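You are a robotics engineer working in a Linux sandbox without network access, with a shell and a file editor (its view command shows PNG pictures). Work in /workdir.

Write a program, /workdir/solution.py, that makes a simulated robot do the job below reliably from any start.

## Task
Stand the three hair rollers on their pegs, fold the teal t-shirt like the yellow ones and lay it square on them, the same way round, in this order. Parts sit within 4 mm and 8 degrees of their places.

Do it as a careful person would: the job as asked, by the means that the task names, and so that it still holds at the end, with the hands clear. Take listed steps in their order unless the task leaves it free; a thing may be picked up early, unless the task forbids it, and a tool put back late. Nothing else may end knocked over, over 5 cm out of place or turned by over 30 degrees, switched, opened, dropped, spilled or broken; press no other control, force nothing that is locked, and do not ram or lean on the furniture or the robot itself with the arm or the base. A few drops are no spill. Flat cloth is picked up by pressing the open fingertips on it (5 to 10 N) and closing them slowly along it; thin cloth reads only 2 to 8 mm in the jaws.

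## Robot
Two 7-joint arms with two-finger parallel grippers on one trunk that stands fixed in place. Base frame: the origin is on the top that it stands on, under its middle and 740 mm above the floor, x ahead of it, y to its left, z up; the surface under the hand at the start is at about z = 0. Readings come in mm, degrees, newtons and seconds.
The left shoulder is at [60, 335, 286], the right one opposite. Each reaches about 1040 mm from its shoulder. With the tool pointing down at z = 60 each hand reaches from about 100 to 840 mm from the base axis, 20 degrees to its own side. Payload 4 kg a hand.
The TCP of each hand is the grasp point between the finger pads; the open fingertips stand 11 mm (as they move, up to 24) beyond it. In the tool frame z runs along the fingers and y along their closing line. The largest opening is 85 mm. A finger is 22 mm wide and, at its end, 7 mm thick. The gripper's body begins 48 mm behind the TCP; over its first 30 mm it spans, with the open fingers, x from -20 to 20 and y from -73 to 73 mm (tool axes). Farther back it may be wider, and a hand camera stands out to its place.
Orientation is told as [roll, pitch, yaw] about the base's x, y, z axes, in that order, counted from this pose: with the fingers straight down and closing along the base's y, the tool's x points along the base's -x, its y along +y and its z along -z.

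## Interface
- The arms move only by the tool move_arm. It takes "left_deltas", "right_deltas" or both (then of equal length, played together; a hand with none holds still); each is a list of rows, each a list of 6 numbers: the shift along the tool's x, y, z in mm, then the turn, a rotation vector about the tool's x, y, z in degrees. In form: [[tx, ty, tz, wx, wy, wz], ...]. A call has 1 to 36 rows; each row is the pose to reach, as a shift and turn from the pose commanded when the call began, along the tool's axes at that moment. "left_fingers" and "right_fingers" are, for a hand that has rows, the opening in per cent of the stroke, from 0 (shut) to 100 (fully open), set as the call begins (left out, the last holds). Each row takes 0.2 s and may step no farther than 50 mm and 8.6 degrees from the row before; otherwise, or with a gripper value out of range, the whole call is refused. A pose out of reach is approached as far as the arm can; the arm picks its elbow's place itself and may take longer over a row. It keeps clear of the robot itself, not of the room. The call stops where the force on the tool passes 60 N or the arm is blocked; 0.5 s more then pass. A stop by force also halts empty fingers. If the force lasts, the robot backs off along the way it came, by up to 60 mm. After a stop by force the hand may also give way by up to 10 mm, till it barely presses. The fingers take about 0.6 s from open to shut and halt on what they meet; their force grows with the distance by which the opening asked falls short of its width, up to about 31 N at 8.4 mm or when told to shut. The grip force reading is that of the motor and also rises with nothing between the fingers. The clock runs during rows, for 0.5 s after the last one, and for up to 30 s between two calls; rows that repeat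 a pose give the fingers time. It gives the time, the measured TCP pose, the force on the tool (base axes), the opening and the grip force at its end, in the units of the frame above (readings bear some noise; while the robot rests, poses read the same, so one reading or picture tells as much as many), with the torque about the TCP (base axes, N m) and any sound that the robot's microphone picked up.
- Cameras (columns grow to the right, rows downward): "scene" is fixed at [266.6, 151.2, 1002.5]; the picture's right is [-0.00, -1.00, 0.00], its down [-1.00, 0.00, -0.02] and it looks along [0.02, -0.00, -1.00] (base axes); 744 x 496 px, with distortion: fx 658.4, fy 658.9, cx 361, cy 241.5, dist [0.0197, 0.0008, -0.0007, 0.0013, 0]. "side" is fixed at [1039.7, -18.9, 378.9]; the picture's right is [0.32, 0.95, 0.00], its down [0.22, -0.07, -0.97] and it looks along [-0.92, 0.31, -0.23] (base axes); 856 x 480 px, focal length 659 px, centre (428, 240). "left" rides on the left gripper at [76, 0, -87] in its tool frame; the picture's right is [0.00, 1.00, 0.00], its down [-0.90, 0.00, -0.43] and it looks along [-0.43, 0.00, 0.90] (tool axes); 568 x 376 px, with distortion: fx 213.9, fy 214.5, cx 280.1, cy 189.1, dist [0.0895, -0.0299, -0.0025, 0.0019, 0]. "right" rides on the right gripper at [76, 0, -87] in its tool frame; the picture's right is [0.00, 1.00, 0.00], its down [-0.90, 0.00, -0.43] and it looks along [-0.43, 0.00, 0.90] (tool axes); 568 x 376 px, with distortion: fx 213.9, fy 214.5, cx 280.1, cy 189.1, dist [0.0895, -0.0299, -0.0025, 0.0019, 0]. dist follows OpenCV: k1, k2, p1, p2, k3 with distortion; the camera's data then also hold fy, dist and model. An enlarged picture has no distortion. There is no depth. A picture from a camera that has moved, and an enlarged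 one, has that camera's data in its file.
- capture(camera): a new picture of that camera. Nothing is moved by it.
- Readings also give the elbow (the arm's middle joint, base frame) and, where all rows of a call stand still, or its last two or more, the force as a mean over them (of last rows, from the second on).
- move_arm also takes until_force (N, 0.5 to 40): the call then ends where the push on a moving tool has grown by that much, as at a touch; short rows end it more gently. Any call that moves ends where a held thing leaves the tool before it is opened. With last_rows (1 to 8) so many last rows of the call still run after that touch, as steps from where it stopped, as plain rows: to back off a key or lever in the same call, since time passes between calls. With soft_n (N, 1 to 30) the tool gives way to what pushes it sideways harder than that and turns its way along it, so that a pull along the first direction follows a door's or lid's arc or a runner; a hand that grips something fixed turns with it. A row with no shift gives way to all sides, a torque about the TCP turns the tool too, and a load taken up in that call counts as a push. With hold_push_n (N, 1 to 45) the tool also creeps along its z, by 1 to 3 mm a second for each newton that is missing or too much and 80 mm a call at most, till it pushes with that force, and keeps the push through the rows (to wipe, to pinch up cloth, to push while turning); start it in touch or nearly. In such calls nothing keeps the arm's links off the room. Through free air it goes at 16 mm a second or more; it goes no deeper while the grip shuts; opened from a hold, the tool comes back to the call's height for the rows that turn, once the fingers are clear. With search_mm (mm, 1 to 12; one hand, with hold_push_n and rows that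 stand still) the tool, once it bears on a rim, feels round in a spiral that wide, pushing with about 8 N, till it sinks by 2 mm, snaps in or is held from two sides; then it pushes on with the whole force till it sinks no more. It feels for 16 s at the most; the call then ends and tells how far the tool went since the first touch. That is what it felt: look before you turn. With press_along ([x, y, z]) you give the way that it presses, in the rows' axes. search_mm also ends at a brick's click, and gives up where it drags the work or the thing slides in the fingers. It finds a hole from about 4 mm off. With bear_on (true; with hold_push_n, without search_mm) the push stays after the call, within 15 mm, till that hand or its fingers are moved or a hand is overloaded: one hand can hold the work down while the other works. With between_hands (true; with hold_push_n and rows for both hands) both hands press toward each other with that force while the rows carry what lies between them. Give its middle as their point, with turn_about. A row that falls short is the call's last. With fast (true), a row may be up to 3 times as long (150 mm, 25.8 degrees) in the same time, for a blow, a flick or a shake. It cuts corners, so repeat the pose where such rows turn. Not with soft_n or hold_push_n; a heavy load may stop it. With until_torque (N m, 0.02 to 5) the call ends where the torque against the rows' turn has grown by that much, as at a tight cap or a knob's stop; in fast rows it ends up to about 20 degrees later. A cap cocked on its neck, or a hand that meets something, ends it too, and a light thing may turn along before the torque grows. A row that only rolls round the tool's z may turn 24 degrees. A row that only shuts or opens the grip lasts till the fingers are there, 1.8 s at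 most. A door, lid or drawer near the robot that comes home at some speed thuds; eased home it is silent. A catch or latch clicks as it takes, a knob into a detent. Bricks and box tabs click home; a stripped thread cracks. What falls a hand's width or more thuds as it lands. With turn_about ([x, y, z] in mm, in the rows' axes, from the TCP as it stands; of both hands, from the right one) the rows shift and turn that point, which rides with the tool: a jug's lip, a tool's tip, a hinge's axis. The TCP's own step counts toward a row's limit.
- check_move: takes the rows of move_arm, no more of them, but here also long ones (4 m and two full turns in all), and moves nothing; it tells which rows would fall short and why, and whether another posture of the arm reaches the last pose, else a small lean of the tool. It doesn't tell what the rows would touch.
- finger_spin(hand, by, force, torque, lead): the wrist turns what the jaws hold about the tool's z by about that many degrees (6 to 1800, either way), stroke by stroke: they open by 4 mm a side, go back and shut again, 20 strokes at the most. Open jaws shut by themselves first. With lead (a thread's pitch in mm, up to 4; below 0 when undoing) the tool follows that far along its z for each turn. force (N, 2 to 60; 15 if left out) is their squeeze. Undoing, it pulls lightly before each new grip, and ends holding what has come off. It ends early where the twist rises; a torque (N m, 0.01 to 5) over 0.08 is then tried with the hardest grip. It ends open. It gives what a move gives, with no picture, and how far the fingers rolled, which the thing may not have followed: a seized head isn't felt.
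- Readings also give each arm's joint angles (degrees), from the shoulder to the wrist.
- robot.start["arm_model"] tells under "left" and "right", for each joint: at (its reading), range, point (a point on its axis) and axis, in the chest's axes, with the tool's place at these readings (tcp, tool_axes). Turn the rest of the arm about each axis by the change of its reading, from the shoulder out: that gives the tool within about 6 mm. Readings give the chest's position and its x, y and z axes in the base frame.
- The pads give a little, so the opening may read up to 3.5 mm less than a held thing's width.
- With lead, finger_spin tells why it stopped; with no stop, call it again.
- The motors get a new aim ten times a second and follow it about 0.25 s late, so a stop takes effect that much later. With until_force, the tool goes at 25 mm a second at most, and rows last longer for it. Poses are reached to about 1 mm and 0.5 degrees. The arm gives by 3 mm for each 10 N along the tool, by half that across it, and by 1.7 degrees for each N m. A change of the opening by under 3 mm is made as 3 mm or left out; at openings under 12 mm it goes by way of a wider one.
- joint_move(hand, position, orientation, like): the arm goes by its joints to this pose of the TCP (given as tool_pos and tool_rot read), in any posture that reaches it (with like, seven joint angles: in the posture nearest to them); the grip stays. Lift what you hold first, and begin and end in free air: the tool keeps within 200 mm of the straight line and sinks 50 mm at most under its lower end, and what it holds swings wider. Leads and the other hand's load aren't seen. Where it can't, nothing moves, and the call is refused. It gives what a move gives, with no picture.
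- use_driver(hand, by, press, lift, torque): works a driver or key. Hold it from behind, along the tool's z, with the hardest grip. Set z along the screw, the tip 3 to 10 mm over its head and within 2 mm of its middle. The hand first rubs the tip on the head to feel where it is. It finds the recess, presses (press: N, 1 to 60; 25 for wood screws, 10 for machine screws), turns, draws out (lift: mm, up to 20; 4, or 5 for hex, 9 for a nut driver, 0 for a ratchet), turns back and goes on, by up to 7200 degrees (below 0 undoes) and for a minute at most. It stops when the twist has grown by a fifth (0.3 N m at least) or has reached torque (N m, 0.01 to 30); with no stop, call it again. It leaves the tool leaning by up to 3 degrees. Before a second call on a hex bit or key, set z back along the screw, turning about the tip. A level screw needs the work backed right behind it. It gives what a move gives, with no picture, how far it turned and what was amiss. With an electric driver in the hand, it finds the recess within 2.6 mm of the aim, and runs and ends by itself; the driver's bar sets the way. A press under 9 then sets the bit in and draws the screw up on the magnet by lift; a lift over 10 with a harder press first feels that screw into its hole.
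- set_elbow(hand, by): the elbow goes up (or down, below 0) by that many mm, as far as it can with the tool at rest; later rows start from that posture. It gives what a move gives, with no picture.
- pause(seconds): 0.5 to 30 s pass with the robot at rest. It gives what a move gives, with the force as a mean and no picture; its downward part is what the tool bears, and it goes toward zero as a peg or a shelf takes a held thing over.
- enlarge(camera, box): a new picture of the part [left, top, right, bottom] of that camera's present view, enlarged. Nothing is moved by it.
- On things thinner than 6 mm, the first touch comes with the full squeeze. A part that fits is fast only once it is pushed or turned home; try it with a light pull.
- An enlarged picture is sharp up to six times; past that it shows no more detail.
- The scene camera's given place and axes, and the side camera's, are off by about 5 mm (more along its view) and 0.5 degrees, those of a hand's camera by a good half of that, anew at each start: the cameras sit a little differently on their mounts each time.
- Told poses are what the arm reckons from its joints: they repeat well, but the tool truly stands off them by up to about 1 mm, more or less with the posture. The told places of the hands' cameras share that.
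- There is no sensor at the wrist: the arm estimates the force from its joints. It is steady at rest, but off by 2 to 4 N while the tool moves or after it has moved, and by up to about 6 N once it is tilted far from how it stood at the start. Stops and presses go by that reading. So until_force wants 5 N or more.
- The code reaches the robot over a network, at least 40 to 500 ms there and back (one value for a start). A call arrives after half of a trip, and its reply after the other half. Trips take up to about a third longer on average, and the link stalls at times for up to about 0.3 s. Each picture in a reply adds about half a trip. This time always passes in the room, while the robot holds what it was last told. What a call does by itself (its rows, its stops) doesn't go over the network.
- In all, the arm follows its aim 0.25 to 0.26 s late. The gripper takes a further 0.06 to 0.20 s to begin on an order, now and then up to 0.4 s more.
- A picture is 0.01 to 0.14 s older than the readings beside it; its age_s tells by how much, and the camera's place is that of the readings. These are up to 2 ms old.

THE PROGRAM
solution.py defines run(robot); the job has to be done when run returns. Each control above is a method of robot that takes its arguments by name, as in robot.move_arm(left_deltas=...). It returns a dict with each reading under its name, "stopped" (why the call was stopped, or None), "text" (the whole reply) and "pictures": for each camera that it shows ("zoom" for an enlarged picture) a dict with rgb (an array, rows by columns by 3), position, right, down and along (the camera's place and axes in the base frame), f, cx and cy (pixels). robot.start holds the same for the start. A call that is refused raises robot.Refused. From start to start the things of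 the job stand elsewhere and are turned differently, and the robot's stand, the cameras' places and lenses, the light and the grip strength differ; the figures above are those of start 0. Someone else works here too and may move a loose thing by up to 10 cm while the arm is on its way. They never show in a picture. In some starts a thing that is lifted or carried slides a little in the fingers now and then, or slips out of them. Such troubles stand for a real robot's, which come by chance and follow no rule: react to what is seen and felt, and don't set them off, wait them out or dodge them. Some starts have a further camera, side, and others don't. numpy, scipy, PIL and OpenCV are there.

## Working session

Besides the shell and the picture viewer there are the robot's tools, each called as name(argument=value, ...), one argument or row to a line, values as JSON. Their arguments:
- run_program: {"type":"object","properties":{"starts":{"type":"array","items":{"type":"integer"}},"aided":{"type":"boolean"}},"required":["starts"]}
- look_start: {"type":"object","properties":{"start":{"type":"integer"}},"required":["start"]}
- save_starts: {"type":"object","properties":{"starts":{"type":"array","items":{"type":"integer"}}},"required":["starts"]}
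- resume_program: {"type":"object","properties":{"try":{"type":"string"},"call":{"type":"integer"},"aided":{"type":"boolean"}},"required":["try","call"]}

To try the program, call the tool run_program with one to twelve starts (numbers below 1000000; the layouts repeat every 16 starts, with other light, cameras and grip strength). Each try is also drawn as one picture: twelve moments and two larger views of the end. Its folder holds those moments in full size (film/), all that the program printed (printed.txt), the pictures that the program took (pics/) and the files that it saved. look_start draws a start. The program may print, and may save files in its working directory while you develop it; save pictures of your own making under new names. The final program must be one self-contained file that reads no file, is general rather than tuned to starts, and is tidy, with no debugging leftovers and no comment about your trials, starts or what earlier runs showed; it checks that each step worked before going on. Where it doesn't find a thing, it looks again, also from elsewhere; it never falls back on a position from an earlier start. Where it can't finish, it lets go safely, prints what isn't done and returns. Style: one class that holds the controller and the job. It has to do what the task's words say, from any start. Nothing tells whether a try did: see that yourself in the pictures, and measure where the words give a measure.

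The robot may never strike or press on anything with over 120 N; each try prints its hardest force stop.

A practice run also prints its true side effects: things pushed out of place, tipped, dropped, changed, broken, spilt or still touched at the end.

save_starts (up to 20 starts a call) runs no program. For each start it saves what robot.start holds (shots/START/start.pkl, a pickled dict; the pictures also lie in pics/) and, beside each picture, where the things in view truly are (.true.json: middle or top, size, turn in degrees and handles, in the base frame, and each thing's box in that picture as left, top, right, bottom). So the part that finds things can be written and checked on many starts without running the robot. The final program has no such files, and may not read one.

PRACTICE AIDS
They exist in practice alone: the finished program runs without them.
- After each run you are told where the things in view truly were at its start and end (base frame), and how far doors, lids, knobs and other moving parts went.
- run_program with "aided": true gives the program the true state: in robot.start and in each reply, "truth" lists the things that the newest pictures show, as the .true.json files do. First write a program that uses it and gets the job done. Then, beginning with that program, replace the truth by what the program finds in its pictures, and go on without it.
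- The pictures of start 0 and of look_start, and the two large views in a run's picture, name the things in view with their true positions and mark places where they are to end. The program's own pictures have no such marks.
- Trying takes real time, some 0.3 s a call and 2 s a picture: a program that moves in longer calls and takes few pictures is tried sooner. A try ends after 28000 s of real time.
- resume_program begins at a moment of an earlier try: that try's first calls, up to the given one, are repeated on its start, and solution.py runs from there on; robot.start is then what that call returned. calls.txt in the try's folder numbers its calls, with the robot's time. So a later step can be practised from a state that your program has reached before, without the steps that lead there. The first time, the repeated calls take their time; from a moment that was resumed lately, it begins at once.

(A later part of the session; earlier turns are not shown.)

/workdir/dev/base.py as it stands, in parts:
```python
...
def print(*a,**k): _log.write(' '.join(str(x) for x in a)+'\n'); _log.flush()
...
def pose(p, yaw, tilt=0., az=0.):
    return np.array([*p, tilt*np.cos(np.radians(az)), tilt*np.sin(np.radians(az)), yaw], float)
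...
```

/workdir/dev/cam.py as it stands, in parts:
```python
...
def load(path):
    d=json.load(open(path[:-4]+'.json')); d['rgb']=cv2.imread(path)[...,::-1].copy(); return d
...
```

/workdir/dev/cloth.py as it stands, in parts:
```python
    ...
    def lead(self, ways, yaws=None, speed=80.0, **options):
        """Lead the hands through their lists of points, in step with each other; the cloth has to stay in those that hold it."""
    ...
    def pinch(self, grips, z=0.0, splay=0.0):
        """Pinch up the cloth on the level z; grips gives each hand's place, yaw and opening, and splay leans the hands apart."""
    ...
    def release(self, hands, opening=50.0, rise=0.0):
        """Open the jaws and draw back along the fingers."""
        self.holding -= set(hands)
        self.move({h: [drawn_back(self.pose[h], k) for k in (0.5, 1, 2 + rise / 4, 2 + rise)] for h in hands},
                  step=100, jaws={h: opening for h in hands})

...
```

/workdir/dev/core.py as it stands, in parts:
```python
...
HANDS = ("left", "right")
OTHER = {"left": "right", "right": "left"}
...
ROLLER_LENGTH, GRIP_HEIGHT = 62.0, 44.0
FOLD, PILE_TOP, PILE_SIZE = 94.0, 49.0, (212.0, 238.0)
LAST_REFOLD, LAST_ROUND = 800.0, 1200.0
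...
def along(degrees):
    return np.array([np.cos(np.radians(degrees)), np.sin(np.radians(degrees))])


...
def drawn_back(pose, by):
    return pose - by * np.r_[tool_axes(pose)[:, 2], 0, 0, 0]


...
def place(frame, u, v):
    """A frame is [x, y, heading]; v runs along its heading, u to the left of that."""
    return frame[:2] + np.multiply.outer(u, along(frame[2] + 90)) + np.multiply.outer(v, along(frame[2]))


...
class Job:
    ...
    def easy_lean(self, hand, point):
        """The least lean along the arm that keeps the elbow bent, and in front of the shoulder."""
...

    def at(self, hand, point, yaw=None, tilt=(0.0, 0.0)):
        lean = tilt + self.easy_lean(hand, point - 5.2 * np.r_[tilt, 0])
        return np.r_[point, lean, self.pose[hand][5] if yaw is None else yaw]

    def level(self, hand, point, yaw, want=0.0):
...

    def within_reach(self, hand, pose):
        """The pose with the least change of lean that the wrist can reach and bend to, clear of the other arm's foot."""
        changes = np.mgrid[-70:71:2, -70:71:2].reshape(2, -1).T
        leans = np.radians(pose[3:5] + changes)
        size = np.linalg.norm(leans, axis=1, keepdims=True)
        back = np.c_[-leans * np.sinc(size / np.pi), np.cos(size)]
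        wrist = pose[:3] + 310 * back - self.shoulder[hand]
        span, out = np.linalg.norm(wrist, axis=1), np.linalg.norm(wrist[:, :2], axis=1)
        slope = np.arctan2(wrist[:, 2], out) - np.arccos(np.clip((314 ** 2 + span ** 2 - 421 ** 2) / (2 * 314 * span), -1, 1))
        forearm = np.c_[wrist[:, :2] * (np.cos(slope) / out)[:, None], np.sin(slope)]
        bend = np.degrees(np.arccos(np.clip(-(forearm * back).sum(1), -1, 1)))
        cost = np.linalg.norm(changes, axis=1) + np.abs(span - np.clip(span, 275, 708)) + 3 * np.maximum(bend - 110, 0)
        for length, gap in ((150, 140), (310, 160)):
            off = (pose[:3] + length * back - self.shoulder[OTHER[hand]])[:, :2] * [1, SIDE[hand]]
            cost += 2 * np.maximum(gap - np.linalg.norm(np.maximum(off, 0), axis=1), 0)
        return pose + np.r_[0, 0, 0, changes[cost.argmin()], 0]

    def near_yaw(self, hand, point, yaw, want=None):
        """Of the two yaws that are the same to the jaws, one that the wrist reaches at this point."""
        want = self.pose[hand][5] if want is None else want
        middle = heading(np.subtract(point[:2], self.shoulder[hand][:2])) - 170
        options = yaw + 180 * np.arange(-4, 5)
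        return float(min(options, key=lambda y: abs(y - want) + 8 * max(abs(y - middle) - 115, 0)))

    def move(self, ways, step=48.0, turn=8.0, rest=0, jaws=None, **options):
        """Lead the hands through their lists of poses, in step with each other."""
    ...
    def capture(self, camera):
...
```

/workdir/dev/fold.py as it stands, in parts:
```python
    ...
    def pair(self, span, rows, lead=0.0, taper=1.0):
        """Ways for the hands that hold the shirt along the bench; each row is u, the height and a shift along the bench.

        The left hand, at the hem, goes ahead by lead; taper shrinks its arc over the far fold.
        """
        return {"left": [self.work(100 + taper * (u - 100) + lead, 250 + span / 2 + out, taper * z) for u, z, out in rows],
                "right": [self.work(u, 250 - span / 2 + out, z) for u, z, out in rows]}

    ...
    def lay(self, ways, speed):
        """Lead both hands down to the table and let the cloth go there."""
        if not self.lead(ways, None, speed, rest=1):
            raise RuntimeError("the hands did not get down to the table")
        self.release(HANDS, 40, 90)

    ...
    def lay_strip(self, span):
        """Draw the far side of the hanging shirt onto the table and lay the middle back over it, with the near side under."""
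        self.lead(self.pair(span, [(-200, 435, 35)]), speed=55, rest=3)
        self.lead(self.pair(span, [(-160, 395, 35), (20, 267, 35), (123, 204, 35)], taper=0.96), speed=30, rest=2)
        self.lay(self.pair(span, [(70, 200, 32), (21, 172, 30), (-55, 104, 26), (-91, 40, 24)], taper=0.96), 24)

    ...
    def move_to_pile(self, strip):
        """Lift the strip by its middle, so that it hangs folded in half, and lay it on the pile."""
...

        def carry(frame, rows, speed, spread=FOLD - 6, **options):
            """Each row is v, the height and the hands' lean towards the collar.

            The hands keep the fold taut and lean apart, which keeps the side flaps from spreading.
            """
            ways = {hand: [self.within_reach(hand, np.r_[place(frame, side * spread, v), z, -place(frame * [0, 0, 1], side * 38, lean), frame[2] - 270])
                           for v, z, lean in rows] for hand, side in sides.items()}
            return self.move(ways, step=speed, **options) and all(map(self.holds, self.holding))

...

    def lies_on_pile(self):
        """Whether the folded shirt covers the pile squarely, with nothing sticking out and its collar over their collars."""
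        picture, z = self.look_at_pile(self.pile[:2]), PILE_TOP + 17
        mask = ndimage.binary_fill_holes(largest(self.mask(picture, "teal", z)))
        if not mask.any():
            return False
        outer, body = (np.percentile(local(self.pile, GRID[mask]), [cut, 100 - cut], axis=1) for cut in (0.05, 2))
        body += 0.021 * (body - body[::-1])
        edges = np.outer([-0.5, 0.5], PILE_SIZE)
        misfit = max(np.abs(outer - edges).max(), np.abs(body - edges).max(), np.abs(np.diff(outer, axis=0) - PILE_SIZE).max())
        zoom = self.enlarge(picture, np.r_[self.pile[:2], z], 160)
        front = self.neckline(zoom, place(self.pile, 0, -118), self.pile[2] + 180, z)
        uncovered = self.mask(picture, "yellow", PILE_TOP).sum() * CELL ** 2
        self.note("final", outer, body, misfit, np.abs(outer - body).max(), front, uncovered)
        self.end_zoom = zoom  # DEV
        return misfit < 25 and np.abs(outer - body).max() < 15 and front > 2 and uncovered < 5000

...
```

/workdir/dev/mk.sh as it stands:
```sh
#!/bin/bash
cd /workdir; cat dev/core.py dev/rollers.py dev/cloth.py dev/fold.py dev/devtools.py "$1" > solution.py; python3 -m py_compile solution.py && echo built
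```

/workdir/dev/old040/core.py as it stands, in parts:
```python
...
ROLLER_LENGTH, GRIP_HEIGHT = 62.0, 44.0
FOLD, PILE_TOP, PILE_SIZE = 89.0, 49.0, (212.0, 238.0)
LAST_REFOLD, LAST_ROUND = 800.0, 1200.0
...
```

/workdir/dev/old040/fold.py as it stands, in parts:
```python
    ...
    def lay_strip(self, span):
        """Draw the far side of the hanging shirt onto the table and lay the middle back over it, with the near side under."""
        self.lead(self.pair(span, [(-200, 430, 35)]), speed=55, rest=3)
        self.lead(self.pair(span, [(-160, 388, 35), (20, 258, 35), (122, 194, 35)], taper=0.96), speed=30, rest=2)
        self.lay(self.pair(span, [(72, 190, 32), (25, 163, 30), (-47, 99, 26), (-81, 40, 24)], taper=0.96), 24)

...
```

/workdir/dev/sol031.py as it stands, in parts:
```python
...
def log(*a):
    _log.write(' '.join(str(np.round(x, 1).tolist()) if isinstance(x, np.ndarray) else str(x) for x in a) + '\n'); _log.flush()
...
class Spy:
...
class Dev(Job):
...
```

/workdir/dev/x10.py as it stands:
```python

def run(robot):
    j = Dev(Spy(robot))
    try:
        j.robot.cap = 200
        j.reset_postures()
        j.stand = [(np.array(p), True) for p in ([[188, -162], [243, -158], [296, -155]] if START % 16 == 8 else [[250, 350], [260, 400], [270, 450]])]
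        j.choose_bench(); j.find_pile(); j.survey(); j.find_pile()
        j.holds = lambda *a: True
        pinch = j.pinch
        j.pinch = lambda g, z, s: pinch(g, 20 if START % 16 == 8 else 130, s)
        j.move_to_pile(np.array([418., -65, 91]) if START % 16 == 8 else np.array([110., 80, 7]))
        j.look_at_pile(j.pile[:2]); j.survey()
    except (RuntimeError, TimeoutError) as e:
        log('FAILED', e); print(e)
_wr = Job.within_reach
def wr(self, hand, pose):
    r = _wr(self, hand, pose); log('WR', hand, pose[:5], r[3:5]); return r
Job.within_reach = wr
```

```bash
cd /workdir && cat runs/044_start8/log.txt | cut -c1-400
```

```text
#1 join n=0 t=7.8 dt=7.8 real=4 R 360,-300,380 F0,-0,1 w85.1 E48,-335 J-2,-2,-8,94,-0,87,-5 
#2 join n=0 t=9.1 dt=1.3 real=1 R 360,-300,380 F0,-0,1 w85.1 E48,-335 J-2,-2,-8,94,-0,87,-5 
#3 join n=0 t=16.2 dt=7.1 real=4 L 450,490,400 F1,-0,0 w85.1 E146,417 J-42,17,-29,71,8,94,15 
#4 move n=6 t=18.8 dt=2.6 real=2 L 301,658,330 F-0,-1,1 w85.1 E108,416 J-57,14,-5,87,1,80,-55 
#5 move n=6 t=21.1 dt=2.3 real=1 R 351,201,328 F-0,0,-0 w85.1 E256,-105 J50,46,-35,40,25,98,36 
#6 move n=12 t=24.4 dt=3.3 real=2 L 66,586,129 F2,-1,3 w85.1 E-46,571 J-113,39,1,110,-21,74,19 R 192,444,149 F0,-0,-0 w85.1 E193,-27 J67,52,-22,73,31,18,7 
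{'left': array([ 64.64557028, 588.24618902, 130.        ,  35.51905869,
       -28.41472276, -72.        ]), 'right': array([190.36180002, 444.03651673, 150.        ,   2.52320196,
        40.77540253, -72.        ])}
spread 75 z 87
10 ['R71.0', 'R79.0', 'R83.0', 'R85.0', 'R87.0']
20 ['B73.0', 'R77.0', 'R81.0', 'R86.0', 'R89.0']
30 ['B74.0', 'R79.0', 'R85.0', 'R88.0', 'R89.0']
38 ['R74.0', 'R82.0', 'R86.0', 'R89.0', 'R91.0']
spread 75 z 100
10 ['R65.0', 'R73.0', 'R77.0', 'R79.0', 'R80.0']
20 ['B67.0', 'R71.0', 'R75.0', 'R80.0', 'R83.0']
30 ['B68.0', 'R73.0', 'R78.0', 'R81.0', 'R84.0']
38 ['R68.0', 'R75.0', 'R80.0', 'R82.0', 'R84.0']
spread 88 z 87
10 ['R73.0', 'R77.0', 'R81.0', 'R85.0', 'R87.0']
20 ['B73.0', 'B78.0', 'R83.0', 'R87.0', 'R89.0']
30 ['B75.0', 'R80.0', 'R86.0', 'R88.0', 'R90.0']
38 ['R75.0', 'R83.0', 'R86.0', 'R88.0', 'R90.0']
spread 88 z 100
10 ['R68.0', 'R70.0', 'R75.0', 'R78.0', 'R80.0']
20 ['B68.0', 'B71.0', 'R76.0', 'R80.0', 'R82.0']
30 ['B69.0', 'R75.0', 'R79.0', 'R81.0', 'R83.0']
38 ['R69.0', 'R76.0', 'R80.0', 'R81.0', 'R83.0']
right hand would fall short: row 1 (row 1: the arm would meet the other arm; short by 83.0 mm and 27.0 degrees; no clear posture reaches the last pose from here)
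```

```bash
cd /workdir && for r in 036 037 038 039 040; do head -1 runs/${r}_start214/log.txt; grep -E 'L .* R ' runs/${r}_start214/log.txt | sed -n 4,8p | cut -c1-250; done
```

```text
VARIANT {'U': 70, 'splay': 12, 'lean_c': 30, 'taut': 10}
#4 move n=10 t=256.6 dt=2.9 real=23 L 339,179,320 F0,0,-1 w6.1 E54,346 J-75,3,-74,112,-30,71,94 R 357,20,320 F0,0,1 w6.1 E135,-303 J24,11,-10,100,-30,59,-102 
#6 move n=4 t=258.9 dt=2.3 real=14 L 287,63,340 F-0,-0,0 w6.1 E7,237 J-66,-14,-73,110,-44,79,102 R 263,-96,340 F-1,2,1 w6.1 E-16,-358 J16,-11,-3,118,-32,66,-106 
#7 move n=7 t=261.0 dt=2.1 real=12 L 234,-58,320 F0,-2,-1 w5.2 E5,177 J-75,-22,-97,104,-53,80,103 R 172,-207,319 F1,2,0 w6.1 E-147,-360 J7,-30,13,132,-26,78,-103 
#9 move n=15 t=264.8 dt=3.8 real=29 L 456,-152,88 F-1,-0,2 w5.2 E288,10 J-128,-68,-128,57,-75,97,106 R 394,-299,87 F1,2,2 w5.2 E346,-356 J-4,43,26,112,-47,70,-51 
#10 move n=4 t=267.4 dt=2.6 real=10 L 494,-120,164 F0,-1,0 w44.3 E316,45 J-134,-65,-126,47,-73,105,102 R 410,-355,158 F-0,1,-0 w44.3 E318,-370 J-8,38,31,102,-40,84,-56 
VARIANT {'U': 70, 'splay': 12, 'lean_c': 42, 'taut': 14}
#4 move n=10 t=256.7 dt=2.9 real=18 L 338,182,320 F-0,-2,0 w6.1 E66,492 J-84,23,-92,117,-21,59,86 R 357,16,320 F-0,0,0 w6.1 E150,-345 J-6,13,-35,108,-41,52,-88 
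#6 move n=4 t=259.6 dt=2.9 real=15 L 288,66,341 F-0,-2,-1 w5.2 E88,447 J-71,17,-99,116,-28,55,85 R 264,-100,340 F0,3,0 w6.1 E-30,-300 J-22,-13,-21,126,-49,74,-79 
#7 move n=7 t=261.6 dt=2.0 real=12 L 236,-56,320 F-1,-2,0 w5.2 E187,391 J-21,20,-75,112,-25,45,79 R 170,-211,319 F0,2,3 w5.2 E-86,-245 J-32,-24,10,138,-32,92,-66 
#9 move n=15 t=265.4 dt=3.8 real=31 L 457,-149,87 F-2,-2,1 w5.2 E445,247 J13,70,-44,60,-4,65,80 R 392,-303,88 F0,2,1 w5.2 E329,-461 J-25,45,7,113,-45,67,-46 
#10 move n=4 t=268.0 dt=2.6 real=11 L 501,-102,152 F-1,-1,0 w44.3 E441,274 J10,67,-44,53,-4,78,80 R 402,-372,147 F0,-0,1 w44.3 E299,-472 J-30,41,10,103,-38,81,-51 
VARIANT {'U': 58, 'splay': 18, 'lean_c': 38, 'taut': 12}
#4 move n=10 t=258.4 dt=3.4 real=25 L 339,169,321 F-1,-1,1 w6.1 E65,466 J-83,20,-94,116,-21,59,83 R 356,30,320 F-0,1,0 w5.2 E152,-332 J3,13,-31,104,-36,53,-96 
#6 move n=4 t=260.1 dt=1.7 real=10 L 285,52,340 F0,-2,0 w6.1 E75,417 J-72,13,-102,115,-27,56,82 R 265,-86,339 F-0,2,1 w5.2 E-35,-318 J-11,-13,-20,123,-46,68,-88 
#7 move n=7 t=262.4 dt=2.3 real=14 L 230,-69,320 F-0,-2,-1 w5.7 E196,377 J-15,21,-74,108,-17,46,68 R 176,-197,319 F-1,2,2 w5.2 E-125,-268 J-20,-28,8,136,-34,86,-79 
#9 move n=15 t=266.3 dt=3.9 real=28 L 451,-162,88 F-1,-1,1 w5.7 E440,233 J15,69,-46,60,2,64,74 R 397,-290,87 F-0,1,1 w5.2 E334,-428 J-19,44,10,113,-46,66,-50 
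#10 move n=4 t=268.3 dt=2.0 real=13 L 494,-118,158 F-0,-0,0 w43.7 E435,258 J12,66,-47,52,1,77,75 R 409,-355,152 F-0,0,0 w44.1 E302,-439 J-23,39,13,103,-38,80,-55 
VARIANT {'U': 46, 'splay': 24, 'lean_c': 38, 'taut': 10}
#4 move n=10 t=256.6 dt=2.6 real=17 L 341,154,320 F-0,-1,-0 w5.2 E74,494 J-80,24,-100,117,-14,54,73 R 354,44,321 F-0,-0,0 w4.4 E164,-337 J-0,15,-38,103,-31,50,-101 
#6 move n=4 t=259.0 dt=2.4 real=13 L 284,39,340 F0,-1,0 w5.2 E105,442 J-62,17,-100,114,-20,52,72 R 267,-72,340 F-1,2,1 w4.4 E-39,-308 J-16,-14,-27,123,-48,66,-89 
#7 move n=7 t=261.0 dt=2.0 real=10 L 225,-81,320 F-0,-2,0 w5.2 E203,370 J-12,22,-74,107,-14,45,65 R 181,-184,319 F0,2,0 w4.4 E-130,-256 J-23,-29,3,137,-36,85,-80 
#9 move n=15 t=265.6 dt=4.6 real=30 L 447,-174,88 F-2,-2,1 w5.2 E439,227 J16,70,-47,60,3,63,73 R 402,-277,86 F0,2,1 w4.4 E330,-435 J-20,43,5,113,-45,63,-53 
#10 move n=4 t=267.4 dt=1.8 real=9 L 486,-132,158 F-1,-2,-1 w44.1 E433,255 J12,65,-48,54,2,74,73 R 414,-342,152 F0,-0,1 w44.3 E295,-444 J-25,38,8,104,-38,77,-58 
VARIANT {'U': 62, 'splay': 28, 'lean_c': 28, 'taut': 6}
#4 move n=10 t=258.2 dt=2.8 real=18 L 340,166,319 F-0,-0,0 w6.1 E50,369 J-86,6,-94,112,-24,66,85 R 356,31,321 F-0,1,-0 w5.2 E143,-302 J22,12,-15,98,-25,58,-108 
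#6 move n=4 t=259.8 dt=1.6 real=8 L 285,50,340 F-0,1,0 w6.1 E49,349 J-81,3,-110,108,-26,65,78 R 266,-84,340 F-1,0,2 w5.2 E-13,-355 J15,-10,-9,116,-30,65,-110 
#7 move n=7 t=261.8 dt=2.0 real=12 L 230,-70,320 F1,0,-1 w6.1 E34,223 J-84,-14,-118,102,-43,70,92 R 177,-196,319 F0,1,1 w4.8 E-144,-359 J7,-29,7,131,-26,77,-107 
#9 move n=15 t=265.6 dt=3.8 real=25 L 450,-164,88 F-2,0,2 w6.1 E289,21 J-129,-65,-138,56,-66,90,102 R 398,-288,87 F1,1,2 w5.2 E338,-356 J-4,41,22,112,-44,68,-57 
#10 move n=4 t=268.2 dt=2.6 real=10 L 487,-132,166 F-1,0,-0 w44.1 E310,53 J-135,-62,-136,47,-64,100,98 R 416,-341,160 F1,-1,1 w44.1 E308,-370 J-8,36,25,102,-37,81,-62 
```

```bash
cd /workdir && python3 - <<'EOF'
s=open('dev/core.py').read()
a=s.index('    def within_reach('); b=s.index('    def near_yaw(')
s=s[:a]+'''    def within_reach(self, hand, pose):
        """The pose with the least change of lean that the arm takes with its elbow in front, clear of the other arm's foot."""
        changes = np.mgrid[-70:71:2, -70:71:2].reshape(2, -1).T
        leans = np.radians(pose[3:5] + changes)
        size = np.linalg.norm(leans, axis=1, keepdims=True)
        back = np.c_[-leans * np.sinc(size / np.pi), np.cos(size)]
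        wrist = pose[:3] + 325 * back - self.shoulder[hand]
        span, out = np.linalg.norm(wrist, axis=1), np.linalg.norm(wrist[:, :2], axis=1)
        upper = np.arctan2(wrist[:, 2], out) + np.arccos(np.clip((421 ** 2 + span ** 2 - 314 ** 2) / (2 * 421 * span), -1, 1))
        forearm = wrist - 421 * np.c_[wrist[:, :2] * (np.cos(upper) / out)[:, None], np.sin(upper)]
        bend = np.degrees(np.arccos(np.clip(-(forearm * back).sum(1) / 314, -1, 1)))
        closing = np.r_[along(pose[5] + 90), 0]
        cost = np.hypot(changes @ along(pose[5]), changes @ closing[:2] / 2) + np.abs(span - np.clip(span, 275, 708))
        cost += 3 * np.maximum(bend - 110, 0) + 2 * np.maximum(np.degrees(upper) - 86, 0)
        across = closing - (back @ closing)[:, None] * back
        for side in (-73, 73):
            corner = pose[:3] + 78 * back + side * across / np.linalg.norm(across, axis=1, keepdims=True)
            cost += 4 * np.maximum(74 - np.linalg.norm((corner - self.shoulder[OTHER[hand]])[:, :2], axis=1), 0)
        return drawn_back(pose + np.r_[0, 0, 0, changes[cost.argmin()], 0], 15)

'''+s[b:]
s=s.replace('''    def at(self, hand, point, yaw=None, tilt=(0.0, 0.0)):
        lean = tilt + self.easy_lean(hand, point - 5.2 * np.r_[tilt, 0])
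        return np.r_[point, lean, self.pose[hand][5] if yaw is None else yaw]
''','''    def at(self, hand, point, yaw):
        return np.r_[point, self.easy_lean(hand, point), yaw]
''')
s=s.replace('''"""The pose with the least change of lean that the arm takes with its elbow in front, clear of the other arm's foot."""''',
'''"""The pose that puts the shut fingertips at this pose's point.

        Its lean is changed as far as needed to keep the wrist in reach, the elbow in front and the hand off the other arm's foot.
        """''')
open('dev/core.py','w').write(s)
s=open('dev/fold.py').read()
a=s.index('        def carry('); b=s.index('    def lies_on_pile(')
s=s[:a]+'''        def carry(frame, rows, speed, spread=FOLD - 15, **options):
            """Each row is v, the height, the hands' lean towards the collar and their lean apart, which keeps the side flaps shut."""
            ways = {hand: [self.within_reach(hand, np.r_[place(frame, side * spread, v), z,
                                                         -place(frame * [0, 0, 1], side * apart, lean), frame[2] - 270])
                           for v, z, lean, apart in rows] for hand, side in sides.items()}
            return self.move(ways, step=speed, **options) and all(map(self.holds, self.holding))

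        middle = 242
        if not self.pinch({h: (place(strip, (FOLD - 19) * side, middle), strip[2] - 270, 50) for h, side in sides.items()}, 1, 12 * left):
            return False
        halfway = (np.r_[place(strip, 0, middle), strip[2]] + np.r_[place(pile, 0, -135), pile[2]]) / 2
        if not (carry(strip, [(middle, 135, 0, 14), (middle, 305, 0, 18)], 32)
                and carry(halfway, [(0, 325, 0, 22)], 45) and carry(pile, [(-135, 308, 0, 38)], 45, rest=4)):
            raise RuntimeError("the shirt did not get to the pile")
        self.capture("side")  # DEV
        carry(pile, [(-120, 273, 0, 38), (-69, 223, 5, 38), (34, 137, 15, 28), (111, 74, 25, 14)], 28, rest=1)
        self.capture("side")  # DEV
        self.release(HANDS, 44, 90)
        carry(pile, [(0, 235, 0, 14)], 48, spread=115)
        return True

'''+s[b:]
open('dev/fold.py','w').write(s)
EOF
grep -n "self.at(" dev/{core,rollers,cloth,fold}.py | cut -c1-170
cat > dev/x14.py <<'EOF'

FOLD = 89.0
def run(robot):
    j = Dev(Spy(robot))
    j.pile, strip = map(np.array, ([328.7, -182.3, -25.0], [107.9, 69.5, 7.0]))
    j.move_to_pile(strip)
    print(j.lies_on_pile())
    pickle.dump(j.end_zoom, open('end.pkl', 'wb'))
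_wr = Job.within_reach
def wr(self, hand, pose):
    r = _wr(self, hand, pose); log('WR', hand, pose[:5], r[3:5]); return r
Job.within_reach = wr
EOF
dev/mk.sh dev/x14.py
```

```text
dev/core.py:241:        return [self.at(hand, p, y) for p, y in zip(way, np.linspace(now[5], yaw, len(way) + 1)[1:])]
dev/rollers.py:147:            if not self.move({hand: self.at(hand, [*(peg + CAMERA_OUT * along(yaw)), 175], yaw)}, step=40, rest=1):
built
```

resume_program(
  try="031_start214",
  call=138,
)

```text
start 214: the program ran to its end; ended at 279 s after 14 calls; force stops 0; side effects: none; picture: runs/045_start214/film.png
truly, at the start (base frame, mm): roller stand middle [252.0, 426.0, 39.0], turned 104.0 degrees; hair roller middle [381.0, 422.0, 39.0], turned 104.0 degrees; hair roller middle [396.0, 499.0, 39.0], turned 104.0 degrees; hair roller middle [452.0, 453.0, 39.0], turned 104.0 degrees; teal t-shirt middle [335.0, 81.0, 35.0], its own corners (two of the hem, then the upper outer ends) [[360.0, 21.0, 1.0], [313.0, 72.0, 1.0], [347.0, 187.0, 2.0], [375.0, 105.0, 1.0]], the middle of its top edge [356.0, 96.0, 78.0], 17% lying open; roller board middle [322.0, 444.0, 4.0], turned 104.0 degrees; folded yellow t-shirt middle [323.0, -186.0, 39.0], turned 67.0 degrees; folded yellow t-shirt middle [313.0, -190.0, 18.0], turned 64.0 degrees; linen board middle [317.0, -187.0, 4.0], turned 66.0 degrees
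truly, at the end (base frame, mm): roller stand middle [252.0, 426.0, 39.0], turned 104.0 degrees; hair roller middle [200.0, 413.0, 59.0], turned 139.0 degrees; hair roller middle [252.0, 426.0, 59.0], turned 104.0 degrees; hair roller middle [304.0, 439.0, 59.0], turned 110.0 degrees; teal t-shirt middle [336.0, -188.0, 64.0], its own corners (two of the hem, then the upper outer ends) [[222.0, -190.0, 51.0], [259.0, -112.0, 63.0], [269.0, -179.0, 63.0], [294.0, -135.0, 71.0]], the middle of its top edge [232.0, -136.0, 51.0], 28% lying open; folded yellow t-shirt middle [323.0, -186.0, 39.0], turned 67.0 degrees; folded yellow t-shirt middle [313.0, -190.0, 18.0], turned 64.0 degrees; linen board middle [317.0, -187.0, 4.0], turned 66.0 degrees; roller board middle [322.0, 444.0, 4.0], turned 104.0 degrees
True
```

```bash
cd /workdir; grep -E '^WR|L .* R |FAIL|final' runs/045_start214/log.txt | cut -c1-260; python3 dev/var.py 037 045
```

```text
#1 move n=5 t=250.8 dt=2.9 real=3 L 339,171,52 F-1,-0,-0 w50.0 E272,329 J2,31,-23,135,6,11,56 R 356,27,52 F0,1,2 w50.4 E238,-148 J47,37,4,111,-27,27,-103 
#2 move n=2 t=251.8 dt=1.0 real=3 L 340,171,27 F1,-0,3 w50.4 E300,317 J4,35,-20,136,8,5,55 R 357,28,27 F0,0,4 w50.4 E255,-140 J45,40,2,111,-29,24,-101 
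#3 move n=3 t=253.6 dt=1.8 real=10 L 340,171,30 F0,0,2 w6.1 E296,320 J4,34,-20,136,8,6,55 R 357,28,31 F0,1,4 w6.1 E252,-141 J46,40,3,111,-28,24,-101 
WR left [339.1, 172.4, 135.0, 1.7, -13.9] [1.7, -13.9]
WR left [339.1, 172.4, 305.0, 2.2, -17.9] [-7.8, -17.9]
WR right [357.1, 25.5, 135.0, -1.7, 13.9] [-1.7, 13.9]
WR right [357.1, 25.5, 305.0, -2.2, 17.9] [-2.2, 17.9]
#4 move n=10 t=256.2 dt=2.6 real=16 L 341,177,319 F0,-2,0 w6.1 E92,357 J-30,6,-44,103,-15,76,73 R 357,22,320 F0,2,0 w6.1 E129,-262 J48,13,11,92,-19,66,-114 
WR left [285.8, 56.3, 325.0, -3.1, -21.8] [-11.1, -19.8]
WR right [265.2, -90.2, 325.0, 3.1, 21.8] [-18.9, 23.8]
#5 move n=4 t=258.3 dt=2.1 real=10 L 289,61,339 F-1,-2,-0 w6.1 E106,352 J-17,8,-52,100,-18,74,68 R 269,-96,338 F1,1,0 w5.2 E87,-318 J35,4,16,105,-30,84,-109 
WR left [231.9, -64.8, 308.0, -14.8, -35.0] [-14.8, -35.0]
WR right [174.0, -201.0, 308.0, 14.8, 35.0] [-17.2, 57.0]
#6 move n=9 t=260.8 dt=2.5 real=13 L 235,-57,320 F-0,-2,0 w5.2 E148,354 J-10,13,-60,109,-29,51,82 R 178,-214,315 F-1,2,1 w5.2 E94,-334 J6,4,45,135,-31,97,-60 
WR left [245.7, -70.6, 273.0, -14.8, -35.0] [-14.8, -35.0]
WR left [292.6, -90.6, 223.0, -19.5, -33.0] [-19.5, -33.0]
WR left [387.4, -130.8, 137.0, -24.7, -19.9] [-24.7, -19.9]
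WR left [458.3, -160.9, 74.0, -28.5, -3.1] [-22.5, -5.1]
WR right [187.8, -206.9, 273.0, 14.8, 35.0] [-15.2, 51.0]
WR right [234.8, -226.8, 223.0, 10.2, 36.9] [-1.8, 44.9]
WR right [329.6, -267.1, 137.0, -2.9, 31.6] [-2.9, 31.6]
WR right [400.5, -297.1, 74.0, -17.5, 22.7] [-17.5, 22.7]
#8 move n=15 t=265.4 dt=4.6 real=28 L 465,-159,88 F-1,-1,0 w5.2 E386,107 J35,70,-25,34,4,90,66 R 406,-302,88 F0,3,2 w5.2 E344,-272 J13,43,37,107,-41,72,-65 
#10 move n=4 t=272.1 dt=6.7 real=29 L 498,-150,173 F0,0,-1 w44.3 E385,81 J39,78,-97,2,76,115,65 R 433,-336,168 F1,-0,1 w44.3 E320,-290 J10,38,40,96,-34,85,-71 
WR left [372.1, -79.8, 235.0, -5.5, -12.9] [-5.5, -12.9]
WR right [282.3, -291.5, 235.0, 5.5, 12.9] [-10.5, 20.9]
#11 move n=4 t=275.2 dt=3.1 real=2 L 374,-77,250 F-1,0,0 w44.3 E445,287 J8,68,-106,83,65,94,15 R 286,-297,248 F1,-1,0 w44.3 E92,-322 J27,4,45,121,-20,75,-86 
#12 move n=11 t=278.4 dt=3.2 real=2 L 449,490,400 F-1,-1,0 w44.3 E137,468 J-58,23,-56,71,19,96,5 R 308,-182,380 F1,-1,-0 w84.8 E42,-349 J35,-4,4,97,0,87,-31 
final [[-108.6, -116.6], [109.1, 127.9]] [[-102.2, -106.9], [105.1, 125.8]] 12.06 9.67 4.79 0.0
037_start214 {U70, splay12, lean_c42, taut14} u [-98. -88. 101. 109.] v [-122. -108.  117.  125.] fill 0.90 w [189, 188, 197, 206, 204]
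045_start214  u [-104.  -94.  108.  118.] v [-117. -100.  126.  132.] fill 0.88 w [192, 203, 215, 222, 213]
```

View /tmp/b.png

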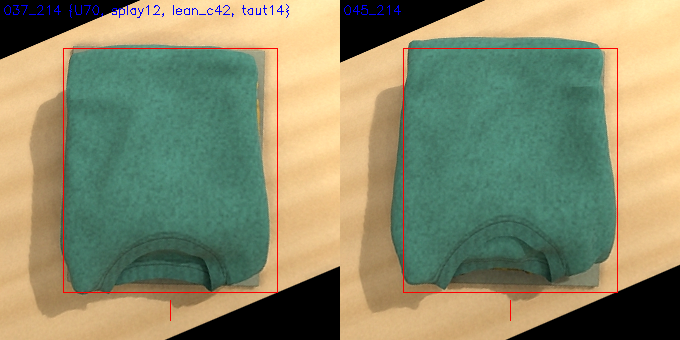

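```bash
cd /workdir && python3 - <<'EOF'
def sub(p,a,b):
    s=open(p).read(); assert s.count(a)==1,(p,a,s.count(a)); open(p,'w').write(s.replace(a,b))
sub('dev/core.py','changes @ closing[:2] / 2)','changes @ closing[:2] / 4)')
sub('dev/fold.py','[(middle, 135, 0, 14), (middle, 305, 0, 18)]','[(middle, 135, 0, 26), (middle, 305, 0, 38)]')
sub('dev/fold.py','[(0, 325, 0, 22)]','[(0, 325, 0, 38)]')
sub('dev/fold.py','[(-120, 273, 0, 38), (-69, 223, 5, 38), (34, 137, 15, 28), (111, 74, 25, 14)]','[(-124, 273, 0, 38), (-73, 223, 5, 38), (30, 137, 15, 30), (107, 74, 25, 16)]')
sub('dev/fold.py','self.release(HANDS, 44, 90)','self.release(HANDS, 44, 64)')
EOF
dev/mk.sh dev/x14.py
```

```text
built
```

resume_program(
  try="031_start214",
  call=138,
)

```text
start 214: the program ran to its end; ended at 274 s after 14 calls; force stops 0; side effects: none; picture: runs/046_start214/film.png
truly, at the start (base frame, mm): roller stand middle [252.0, 426.0, 39.0], turned 104.0 degrees; hair roller middle [381.0, 422.0, 39.0], turned 104.0 degrees; hair roller middle [396.0, 499.0, 39.0], turned 104.0 degrees; hair roller middle [452.0, 453.0, 39.0], turned 104.0 degrees; teal t-shirt middle [335.0, 81.0, 35.0], its own corners (two of the hem, then the upper outer ends) [[360.0, 21.0, 1.0], [313.0, 72.0, 1.0], [347.0, 187.0, 2.0], [375.0, 105.0, 1.0]], the middle of its top edge [356.0, 96.0, 78.0], 17% lying open; roller board middle [322.0, 444.0, 4.0], turned 104.0 degrees; folded yellow t-shirt middle [323.0, -186.0, 39.0], turned 67.0 degrees; folded yellow t-shirt middle [313.0, -190.0, 18.0], turned 64.0 degrees; linen board middle [317.0, -187.0, 4.0], turned 66.0 degrees
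truly, at the end (base frame, mm): roller stand middle [252.0, 426.0, 39.0], turned 104.0 degrees; hair roller middle [200.0, 413.0, 59.0], turned 139.0 degrees; hair roller middle [252.0, 426.0, 59.0], turned 104.0 degrees; hair roller middle [304.0, 439.0, 59.0], turned 110.0 degrees; teal t-shirt middle [332.0, -184.0, 64.0], its own corners (two of the hem, then the upper outer ends) [[215.0, -191.0, 51.0], [259.0, -106.0, 58.0], [271.0, -182.0, 57.0], [300.0, -126.0, 69.0]], the middle of its top edge [227.0, -134.0, 51.0], 28% lying open; folded yellow t-shirt middle [323.0, -186.0, 39.0], turned 67.0 degrees; folded yellow t-shirt middle [313.0, -190.0, 18.0], turned 64.0 degrees; linen board middle [317.0, -187.0, 4.0], turned 66.0 degrees; roller board middle [322.0, 444.0, 4.0], turned 104.0 degrees
True
```

```bash
cd /workdir; grep -E '^WR|L .* R |FAIL|final' runs/046_start214/log.txt | tail -n +4 | cut -c1-260; python3 dev/var.py 037 045 046
```

```text
WR left [339.1, 172.4, 135.0, 3.2, -25.8] [3.2, -25.8]
WR left [339.1, 172.4, 305.0, 4.6, -37.7] [-5.4, -39.7]
WR right [357.1, 25.5, 135.0, -3.2, 25.8] [-3.2, 25.8]
WR right [357.1, 25.5, 305.0, -4.6, 37.7] [-4.6, 37.7]
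#4 move n=10 t=256.3 dt=2.7 real=16 L 341,182,316 F0,-2,1 w6.1 E102,504 J-73,26,-86,112,-16,63,78 R 357,17,317 F1,2,1 w6.1 E133,-311 J19,10,-9,106,-41,57,-89 
WR left [285.8, 56.3, 325.0, -5.3, -37.6] [-15.3, -35.6]
WR right [265.2, -90.2, 325.0, 5.3, 37.6] [-18.7, 41.6]
#5 move n=4 t=259.0 dt=2.7 real=13 L 291,66,337 F-0,-1,1 w5.7 E154,454 J-49,22,-85,108,-17,63,71 R 269,-99,336 F1,2,0 w5.2 E86,-333 J5,4,-0,116,-43,82,-88 
WR left [231.9, -64.8, 308.0, -14.8, -35.0] [-14.8, -35.0]
WR right [174.0, -201.0, 308.0, 14.8, 35.0] [-23.2, 53.0]
#6 move n=8 t=261.2 dt=2.2 real=12 L 235,-56,320 F-1,-2,0 w5.2 E197,391 J-20,22,-78,109,-15,47,68 R 179,-212,315 F1,1,0 w5.2 E92,-344 J-14,4,16,131,-31,96,-70 
WR left [242.0, -69.1, 273.0, -14.8, -35.0] [-14.8, -35.0]
WR left [288.9, -89.0, 223.0, -19.5, -33.0] [-19.5, -33.0]
WR left [383.7, -129.3, 137.0, -25.5, -21.8] [-25.5, -21.8]
WR left [454.6, -159.3, 74.0, -29.3, -5.0] [-25.3, -7.0]
WR right [184.2, -205.3, 273.0, 14.8, 35.0] [-15.2, 51.0]
WR right [231.1, -225.2, 223.0, 10.2, 36.9] [-3.8, 42.9]
WR right [325.9, -265.5, 137.0, -2.1, 33.5] [-2.1, 33.5]
WR right [396.8, -295.6, 74.0, -16.8, 24.5] [-16.8, 24.5]
#8 move n=15 t=265.1 dt=3.9 real=26 L 462,-157,88 F-1,-1,0 w5.2 E403,124 J32,73,-37,33,12,91,63 R 402,-300,87 F-0,1,2 w5.2 E326,-342 J-2,39,17,108,-32,64,-74 
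#10 move n=4 t=267.2 dt=2.1 real=12 L 489,-149,147 F-1,-1,-1 w44.3 E397,106 J35,74,-36,15,11,106,66 R 420,-328,145 F-1,0,1 w44.3 E302,-348 J-3,35,19,100,-28,74,-77 
WR left [372.1, -79.8, 235.0, -5.5, -12.9] [-5.5, -12.9]
WR right [282.3, -291.5, 235.0, 5.5, 12.9] [-10.5, 20.9]
#11 move n=4 t=270.1 dt=2.9 real=3 L 374,-77,250 F1,0,0 w44.3 E271,262 J20,32,-41,83,10,64,54 R 286,-296,249 F0,0,2 w44.3 E90,-334 J4,4,21,120,-19,74,-88 
#12 move n=11 t=273.8 dt=3.7 real=2 L 450,490,401 F-0,1,-1 w44.3 E171,345 J-5,15,25,73,-6,93,29 R 308,-182,379 F0,-1,-1 w84.8 E35,-340 J9,-3,-20,96,-1,87,-28 
final [[-107.9, -119.9], [109.2, 122.7]] [[-100.1, -111.8], [105.6, 120.7]] 7.22 8.09 4.88 0.0
037_start214 {U70, splay12, lean_c42, taut14} u [-98. -88. 101. 109.] v [-122. -108.  117.  125.] fill 0.90 w [189, 188, 197, 206, 204]
045_start214  u [-104.  -94.  108.  118.] v [-117. -100.  126.  132.] fill 0.88 w [192, 203, 215, 222, 213]
046_start214  u [-103.  -91.  109.  119.] v [-119. -105.  121.  127.] fill 0.89 w [193, 200, 211, 221, 215]
```

View /tmp/b.png

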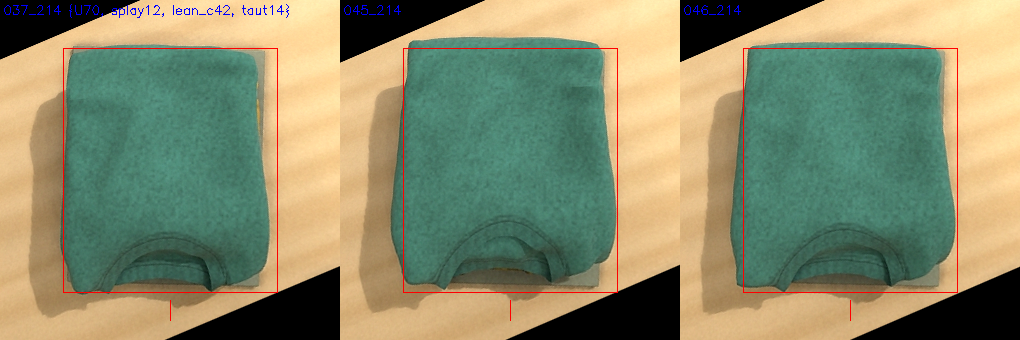

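```bash
cd /workdir && python3 - <<'EOF'
def sub(p,a,b):
    s=open(p).read(); assert s.count(a)==1,(p,a,s.count(a)); open(p,'w').write(s.replace(a,b))
sub('dev/fold.py','[(middle, 135, 0, 26), (middle, 305, 0, 38)]','[(middle, 135, 0, 18), (middle, 305, 0, 24)]')
sub('dev/fold.py','[(0, 325, 0, 38)]','[(0, 325, 0, 30)]')
sub('dev/fold.py','[(-135, 308, 0, 38)]','[(-135, 308, 0, 40)]')
sub('dev/fold.py','[(-124, 273, 0, 38), (-73, 223, 5, 38), (30, 137, 15, 30), (107, 74, 25, 16)]','[(-124, 273, 0, 40), (-73, 223, 5, 40), (30, 137, 15, 40), (107, 75, 25, 38)]')
EOF
dev/mk.sh dev/x14.py
```

```text
built
```

resume_program(
  try="031_start214",
  call=138,
)

```text
start 214: the program ran to its end; ended at 273 s after 14 calls; force stops 0; side effects: none; picture: runs/047_start214/film.png
truly, at the start (base frame, mm): roller stand middle [252.0, 426.0, 39.0], turned 104.0 degrees; hair roller middle [381.0, 422.0, 39.0], turned 104.0 degrees; hair roller middle [396.0, 499.0, 39.0], turned 104.0 degrees; hair roller middle [452.0, 453.0, 39.0], turned 104.0 degrees; teal t-shirt middle [335.0, 81.0, 35.0], its own corners (two of the hem, then the upper outer ends) [[360.0, 21.0, 1.0], [313.0, 72.0, 1.0], [347.0, 187.0, 2.0], [375.0, 105.0, 1.0]], the middle of its top edge [356.0, 96.0, 78.0], 17% lying open; roller board middle [322.0, 444.0, 4.0], turned 104.0 degrees; folded yellow t-shirt middle [323.0, -186.0, 39.0], turned 67.0 degrees; folded yellow t-shirt middle [313.0, -190.0, 18.0], turned 64.0 degrees; linen board middle [317.0, -187.0, 4.0], turned 66.0 degrees
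truly, at the end (base frame, mm): roller stand middle [252.0, 426.0, 39.0], turned 104.0 degrees; hair roller middle [200.0, 413.0, 59.0], turned 139.0 degrees; hair roller middle [252.0, 426.0, 59.0], turned 104.0 degrees; hair roller middle [304.0, 439.0, 59.0], turned 110.0 degrees; teal t-shirt middle [333.0, -186.0, 65.0], its own corners (two of the hem, then the upper outer ends) [[212.0, -179.0, 51.0], [263.0, -100.0, 62.0], [261.0, -177.0, 67.0], [288.0, -135.0, 75.0]], the middle of its top edge [227.0, -137.0, 51.0], 27% lying open; folded yellow t-shirt middle [323.0, -186.0, 39.0], turned 67.0 degrees; folded yellow t-shirt middle [313.0, -190.0, 18.0], turned 64.0 degrees; linen board middle [317.0, -187.0, 4.0], turned 66.0 degrees; roller board middle [322.0, 444.0, 4.0], turned 104.0 degrees
True
```

```bash
cd /workdir; grep -E 'L .* R |FAIL|final' runs/047_start214/log.txt | tail -n +4 | cut -c1-260; python3 dev/var.py 037 046 047
```

```text
#4 move n=10 t=256.1 dt=2.6 real=16 L 341,179,319 F0,-3,-0 w6.1 E100,386 J-47,10,-58,105,-19,75,78 R 356,20,320 F1,2,0 w6.1 E128,-279 J40,12,6,96,-25,63,-108 
#5 move n=4 t=258.9 dt=2.8 real=16 L 290,64,338 F-0,-2,0 w5.2 E119,380 J-33,11,-64,104,-22,71,75 R 269,-98,336 F1,1,1 w5.7 E87,-324 J24,4,14,111,-38,83,-98 
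#6 move n=8 t=261.1 dt=2.2 real=15 L 235,-56,320 F-1,-3,-0 w5.2 E171,375 J-18,17,-69,110,-26,48,80 R 179,-212,315 F1,2,0 w5.2 E92,-336 J1,4,33,132,-31,96,-69 
#8 move n=15 t=265.0 dt=3.9 real=25 L 464,-153,86 F-1,-2,-0 w5.2 E443,191 J21,76,-39,40,-5,85,76 R 400,-305,86 F-1,2,3 w5.2 E366,-377 J-8,47,29,112,-52,77,-41 
#10 move n=4 t=267.1 dt=2.1 real=9 L 503,-126,132 F-0,-1,-0 w44.3 E444,193 J21,76,-39,28,-5,97,76 R 408,-352,132 F-1,1,2 w44.3 E345,-394 J-11,44,31,105,-46,85,-45 
#11 move n=5 t=269.0 dt=1.9 real=1 L 375,-75,250 F1,-0,-0 w44.3 E258,255 J23,31,-35,84,5,63,58 R 285,-297,248 F-1,0,1 w44.3 E89,-327 J20,3,38,121,-19,74,-86 
#12 move n=11 t=272.1 dt=3.1 real=2 L 449,491,400 F1,0,0 w44.3 E177,334 J1,16,34,73,-9,94,31 R 308,-182,380 F2,0,0 w85.3 E39,-348 J29,-4,-1,97,0,87,-30 
final [[-106.2, -120.6], [106.8, 125.9]] [[-100.4, -111.1], [100.7, 123.2]] 8.45 9.52 4.39 0.0
037_start214 {U70, splay12, lean_c42, taut14} u [-98. -88. 101. 109.] v [-122. -108.  117.  125.] fill 0.90 w [189, 188, 197, 206, 204]
046_start214  u [-103.  -91.  109.  119.] v [-119. -105.  121.  127.] fill 0.89 w [193, 200, 211, 221, 215]
047_start214  u [-102.  -92.  104.  116.] v [-118. -104.  123.  130.] fill 0.88 w [192, 197, 206, 217, 211]
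```

View /tmp/b.png

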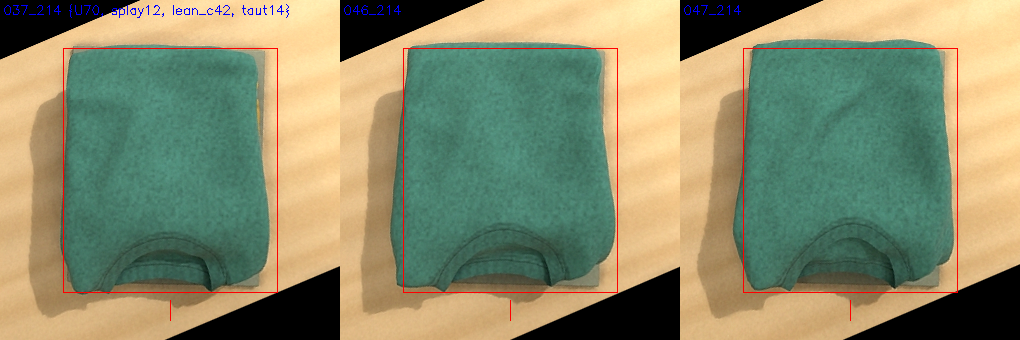

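```bash
cd /workdir && python3 - <<'EOF'
def sub(p,a,b):
    s=open(p).read(); assert s.count(a)==1,(p,a,s.count(a)); open(p,'w').write(s.replace(a,b))
sub('dev/fold.py','[(middle, 135, 0, 18), (middle, 305, 0, 24)]','[(middle, 135, 0, 22), (middle, 305, 0, 30)]')
sub('dev/fold.py','[(0, 325, 0, 30)]','[(0, 325, 0, 34)]')
sub('dev/fold.py','[(-124, 273, 0, 40), (-73, 223, 5, 40), (30, 137, 15, 40), (107, 75, 25, 38)]','[(-124, 273, 0, 40), (-73, 223, 5, 40), (29, 137, 15, 33), (106, 74, 25, 16)]')
sub('dev/core.py','FOLD, PILE_TOP, PILE_SIZE = 94.0,','FOLD, PILE_TOP, PILE_SIZE = 89.0,')
sub('dev/fold.py','''[(-200, 435, 35)]), speed=55, rest=3)
        self.lead(self.pair(span, [(-160, 395, 35), (20, 267, 35), (123, 204, 35)], taper=0.96), speed=30, rest=2)
        self.lay(self.pair(span, [(70, 200, 32), (21, 172, 30), (-55, 104, 26), (-91, 40, 24)], taper=0.96), 24)''','''[(-200, 430, 35)]), speed=55, rest=3)
        self.lead(self.pair(span, [(-160, 388, 35), (20, 258, 35), (122, 194, 35)], taper=0.96), speed=30, rest=2)
        self.lay(self.pair(span, [(72, 190, 32), (25, 163, 30), (-47, 99, 26), (-81, 40, 24)], taper=0.96), 24)''')
import json,glob
for s in range(16):
    for f in glob.glob(f'shots/{s}/pics/*.true.json'):
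        x=[x for x in json.load(open(f))['things'] if 'yellow' in x['name'] and x['centre'][2]>35]
        if x: print(s,x[0]['centre'],x[0]['yaw']); break
EOF
dev/mk.sh dev/x10.py
```

```text
0 [375.0, -175.0, 39.0] 73.0
1 [334.0, -246.0, 39.0] 99.0
2 [380.0, -248.0, 39.0] 102.0
3 [337.0, -259.0, 39.0] 79.0
4 [370.0, -210.0, 39.0] 107.0
5 [323.0, -187.0, 39.0] 82.0
6 [323.0, -186.0, 39.0] 67.0
7 [377.0, -179.0, 39.0] 108.0
9 [333.0, -184.0, 39.0] 112.0
10 [379.0, -227.0, 39.0] 81.0
11 [327.0, -210.0, 39.0] 116.0
12 [313.0, -204.0, 39.0] 99.0
13 [329.0, -271.0, 39.0] 118.0
14 [330.0, -197.0, 39.0] 110.0
15 [337.0, -268.0, 39.0] 118.0
built
```

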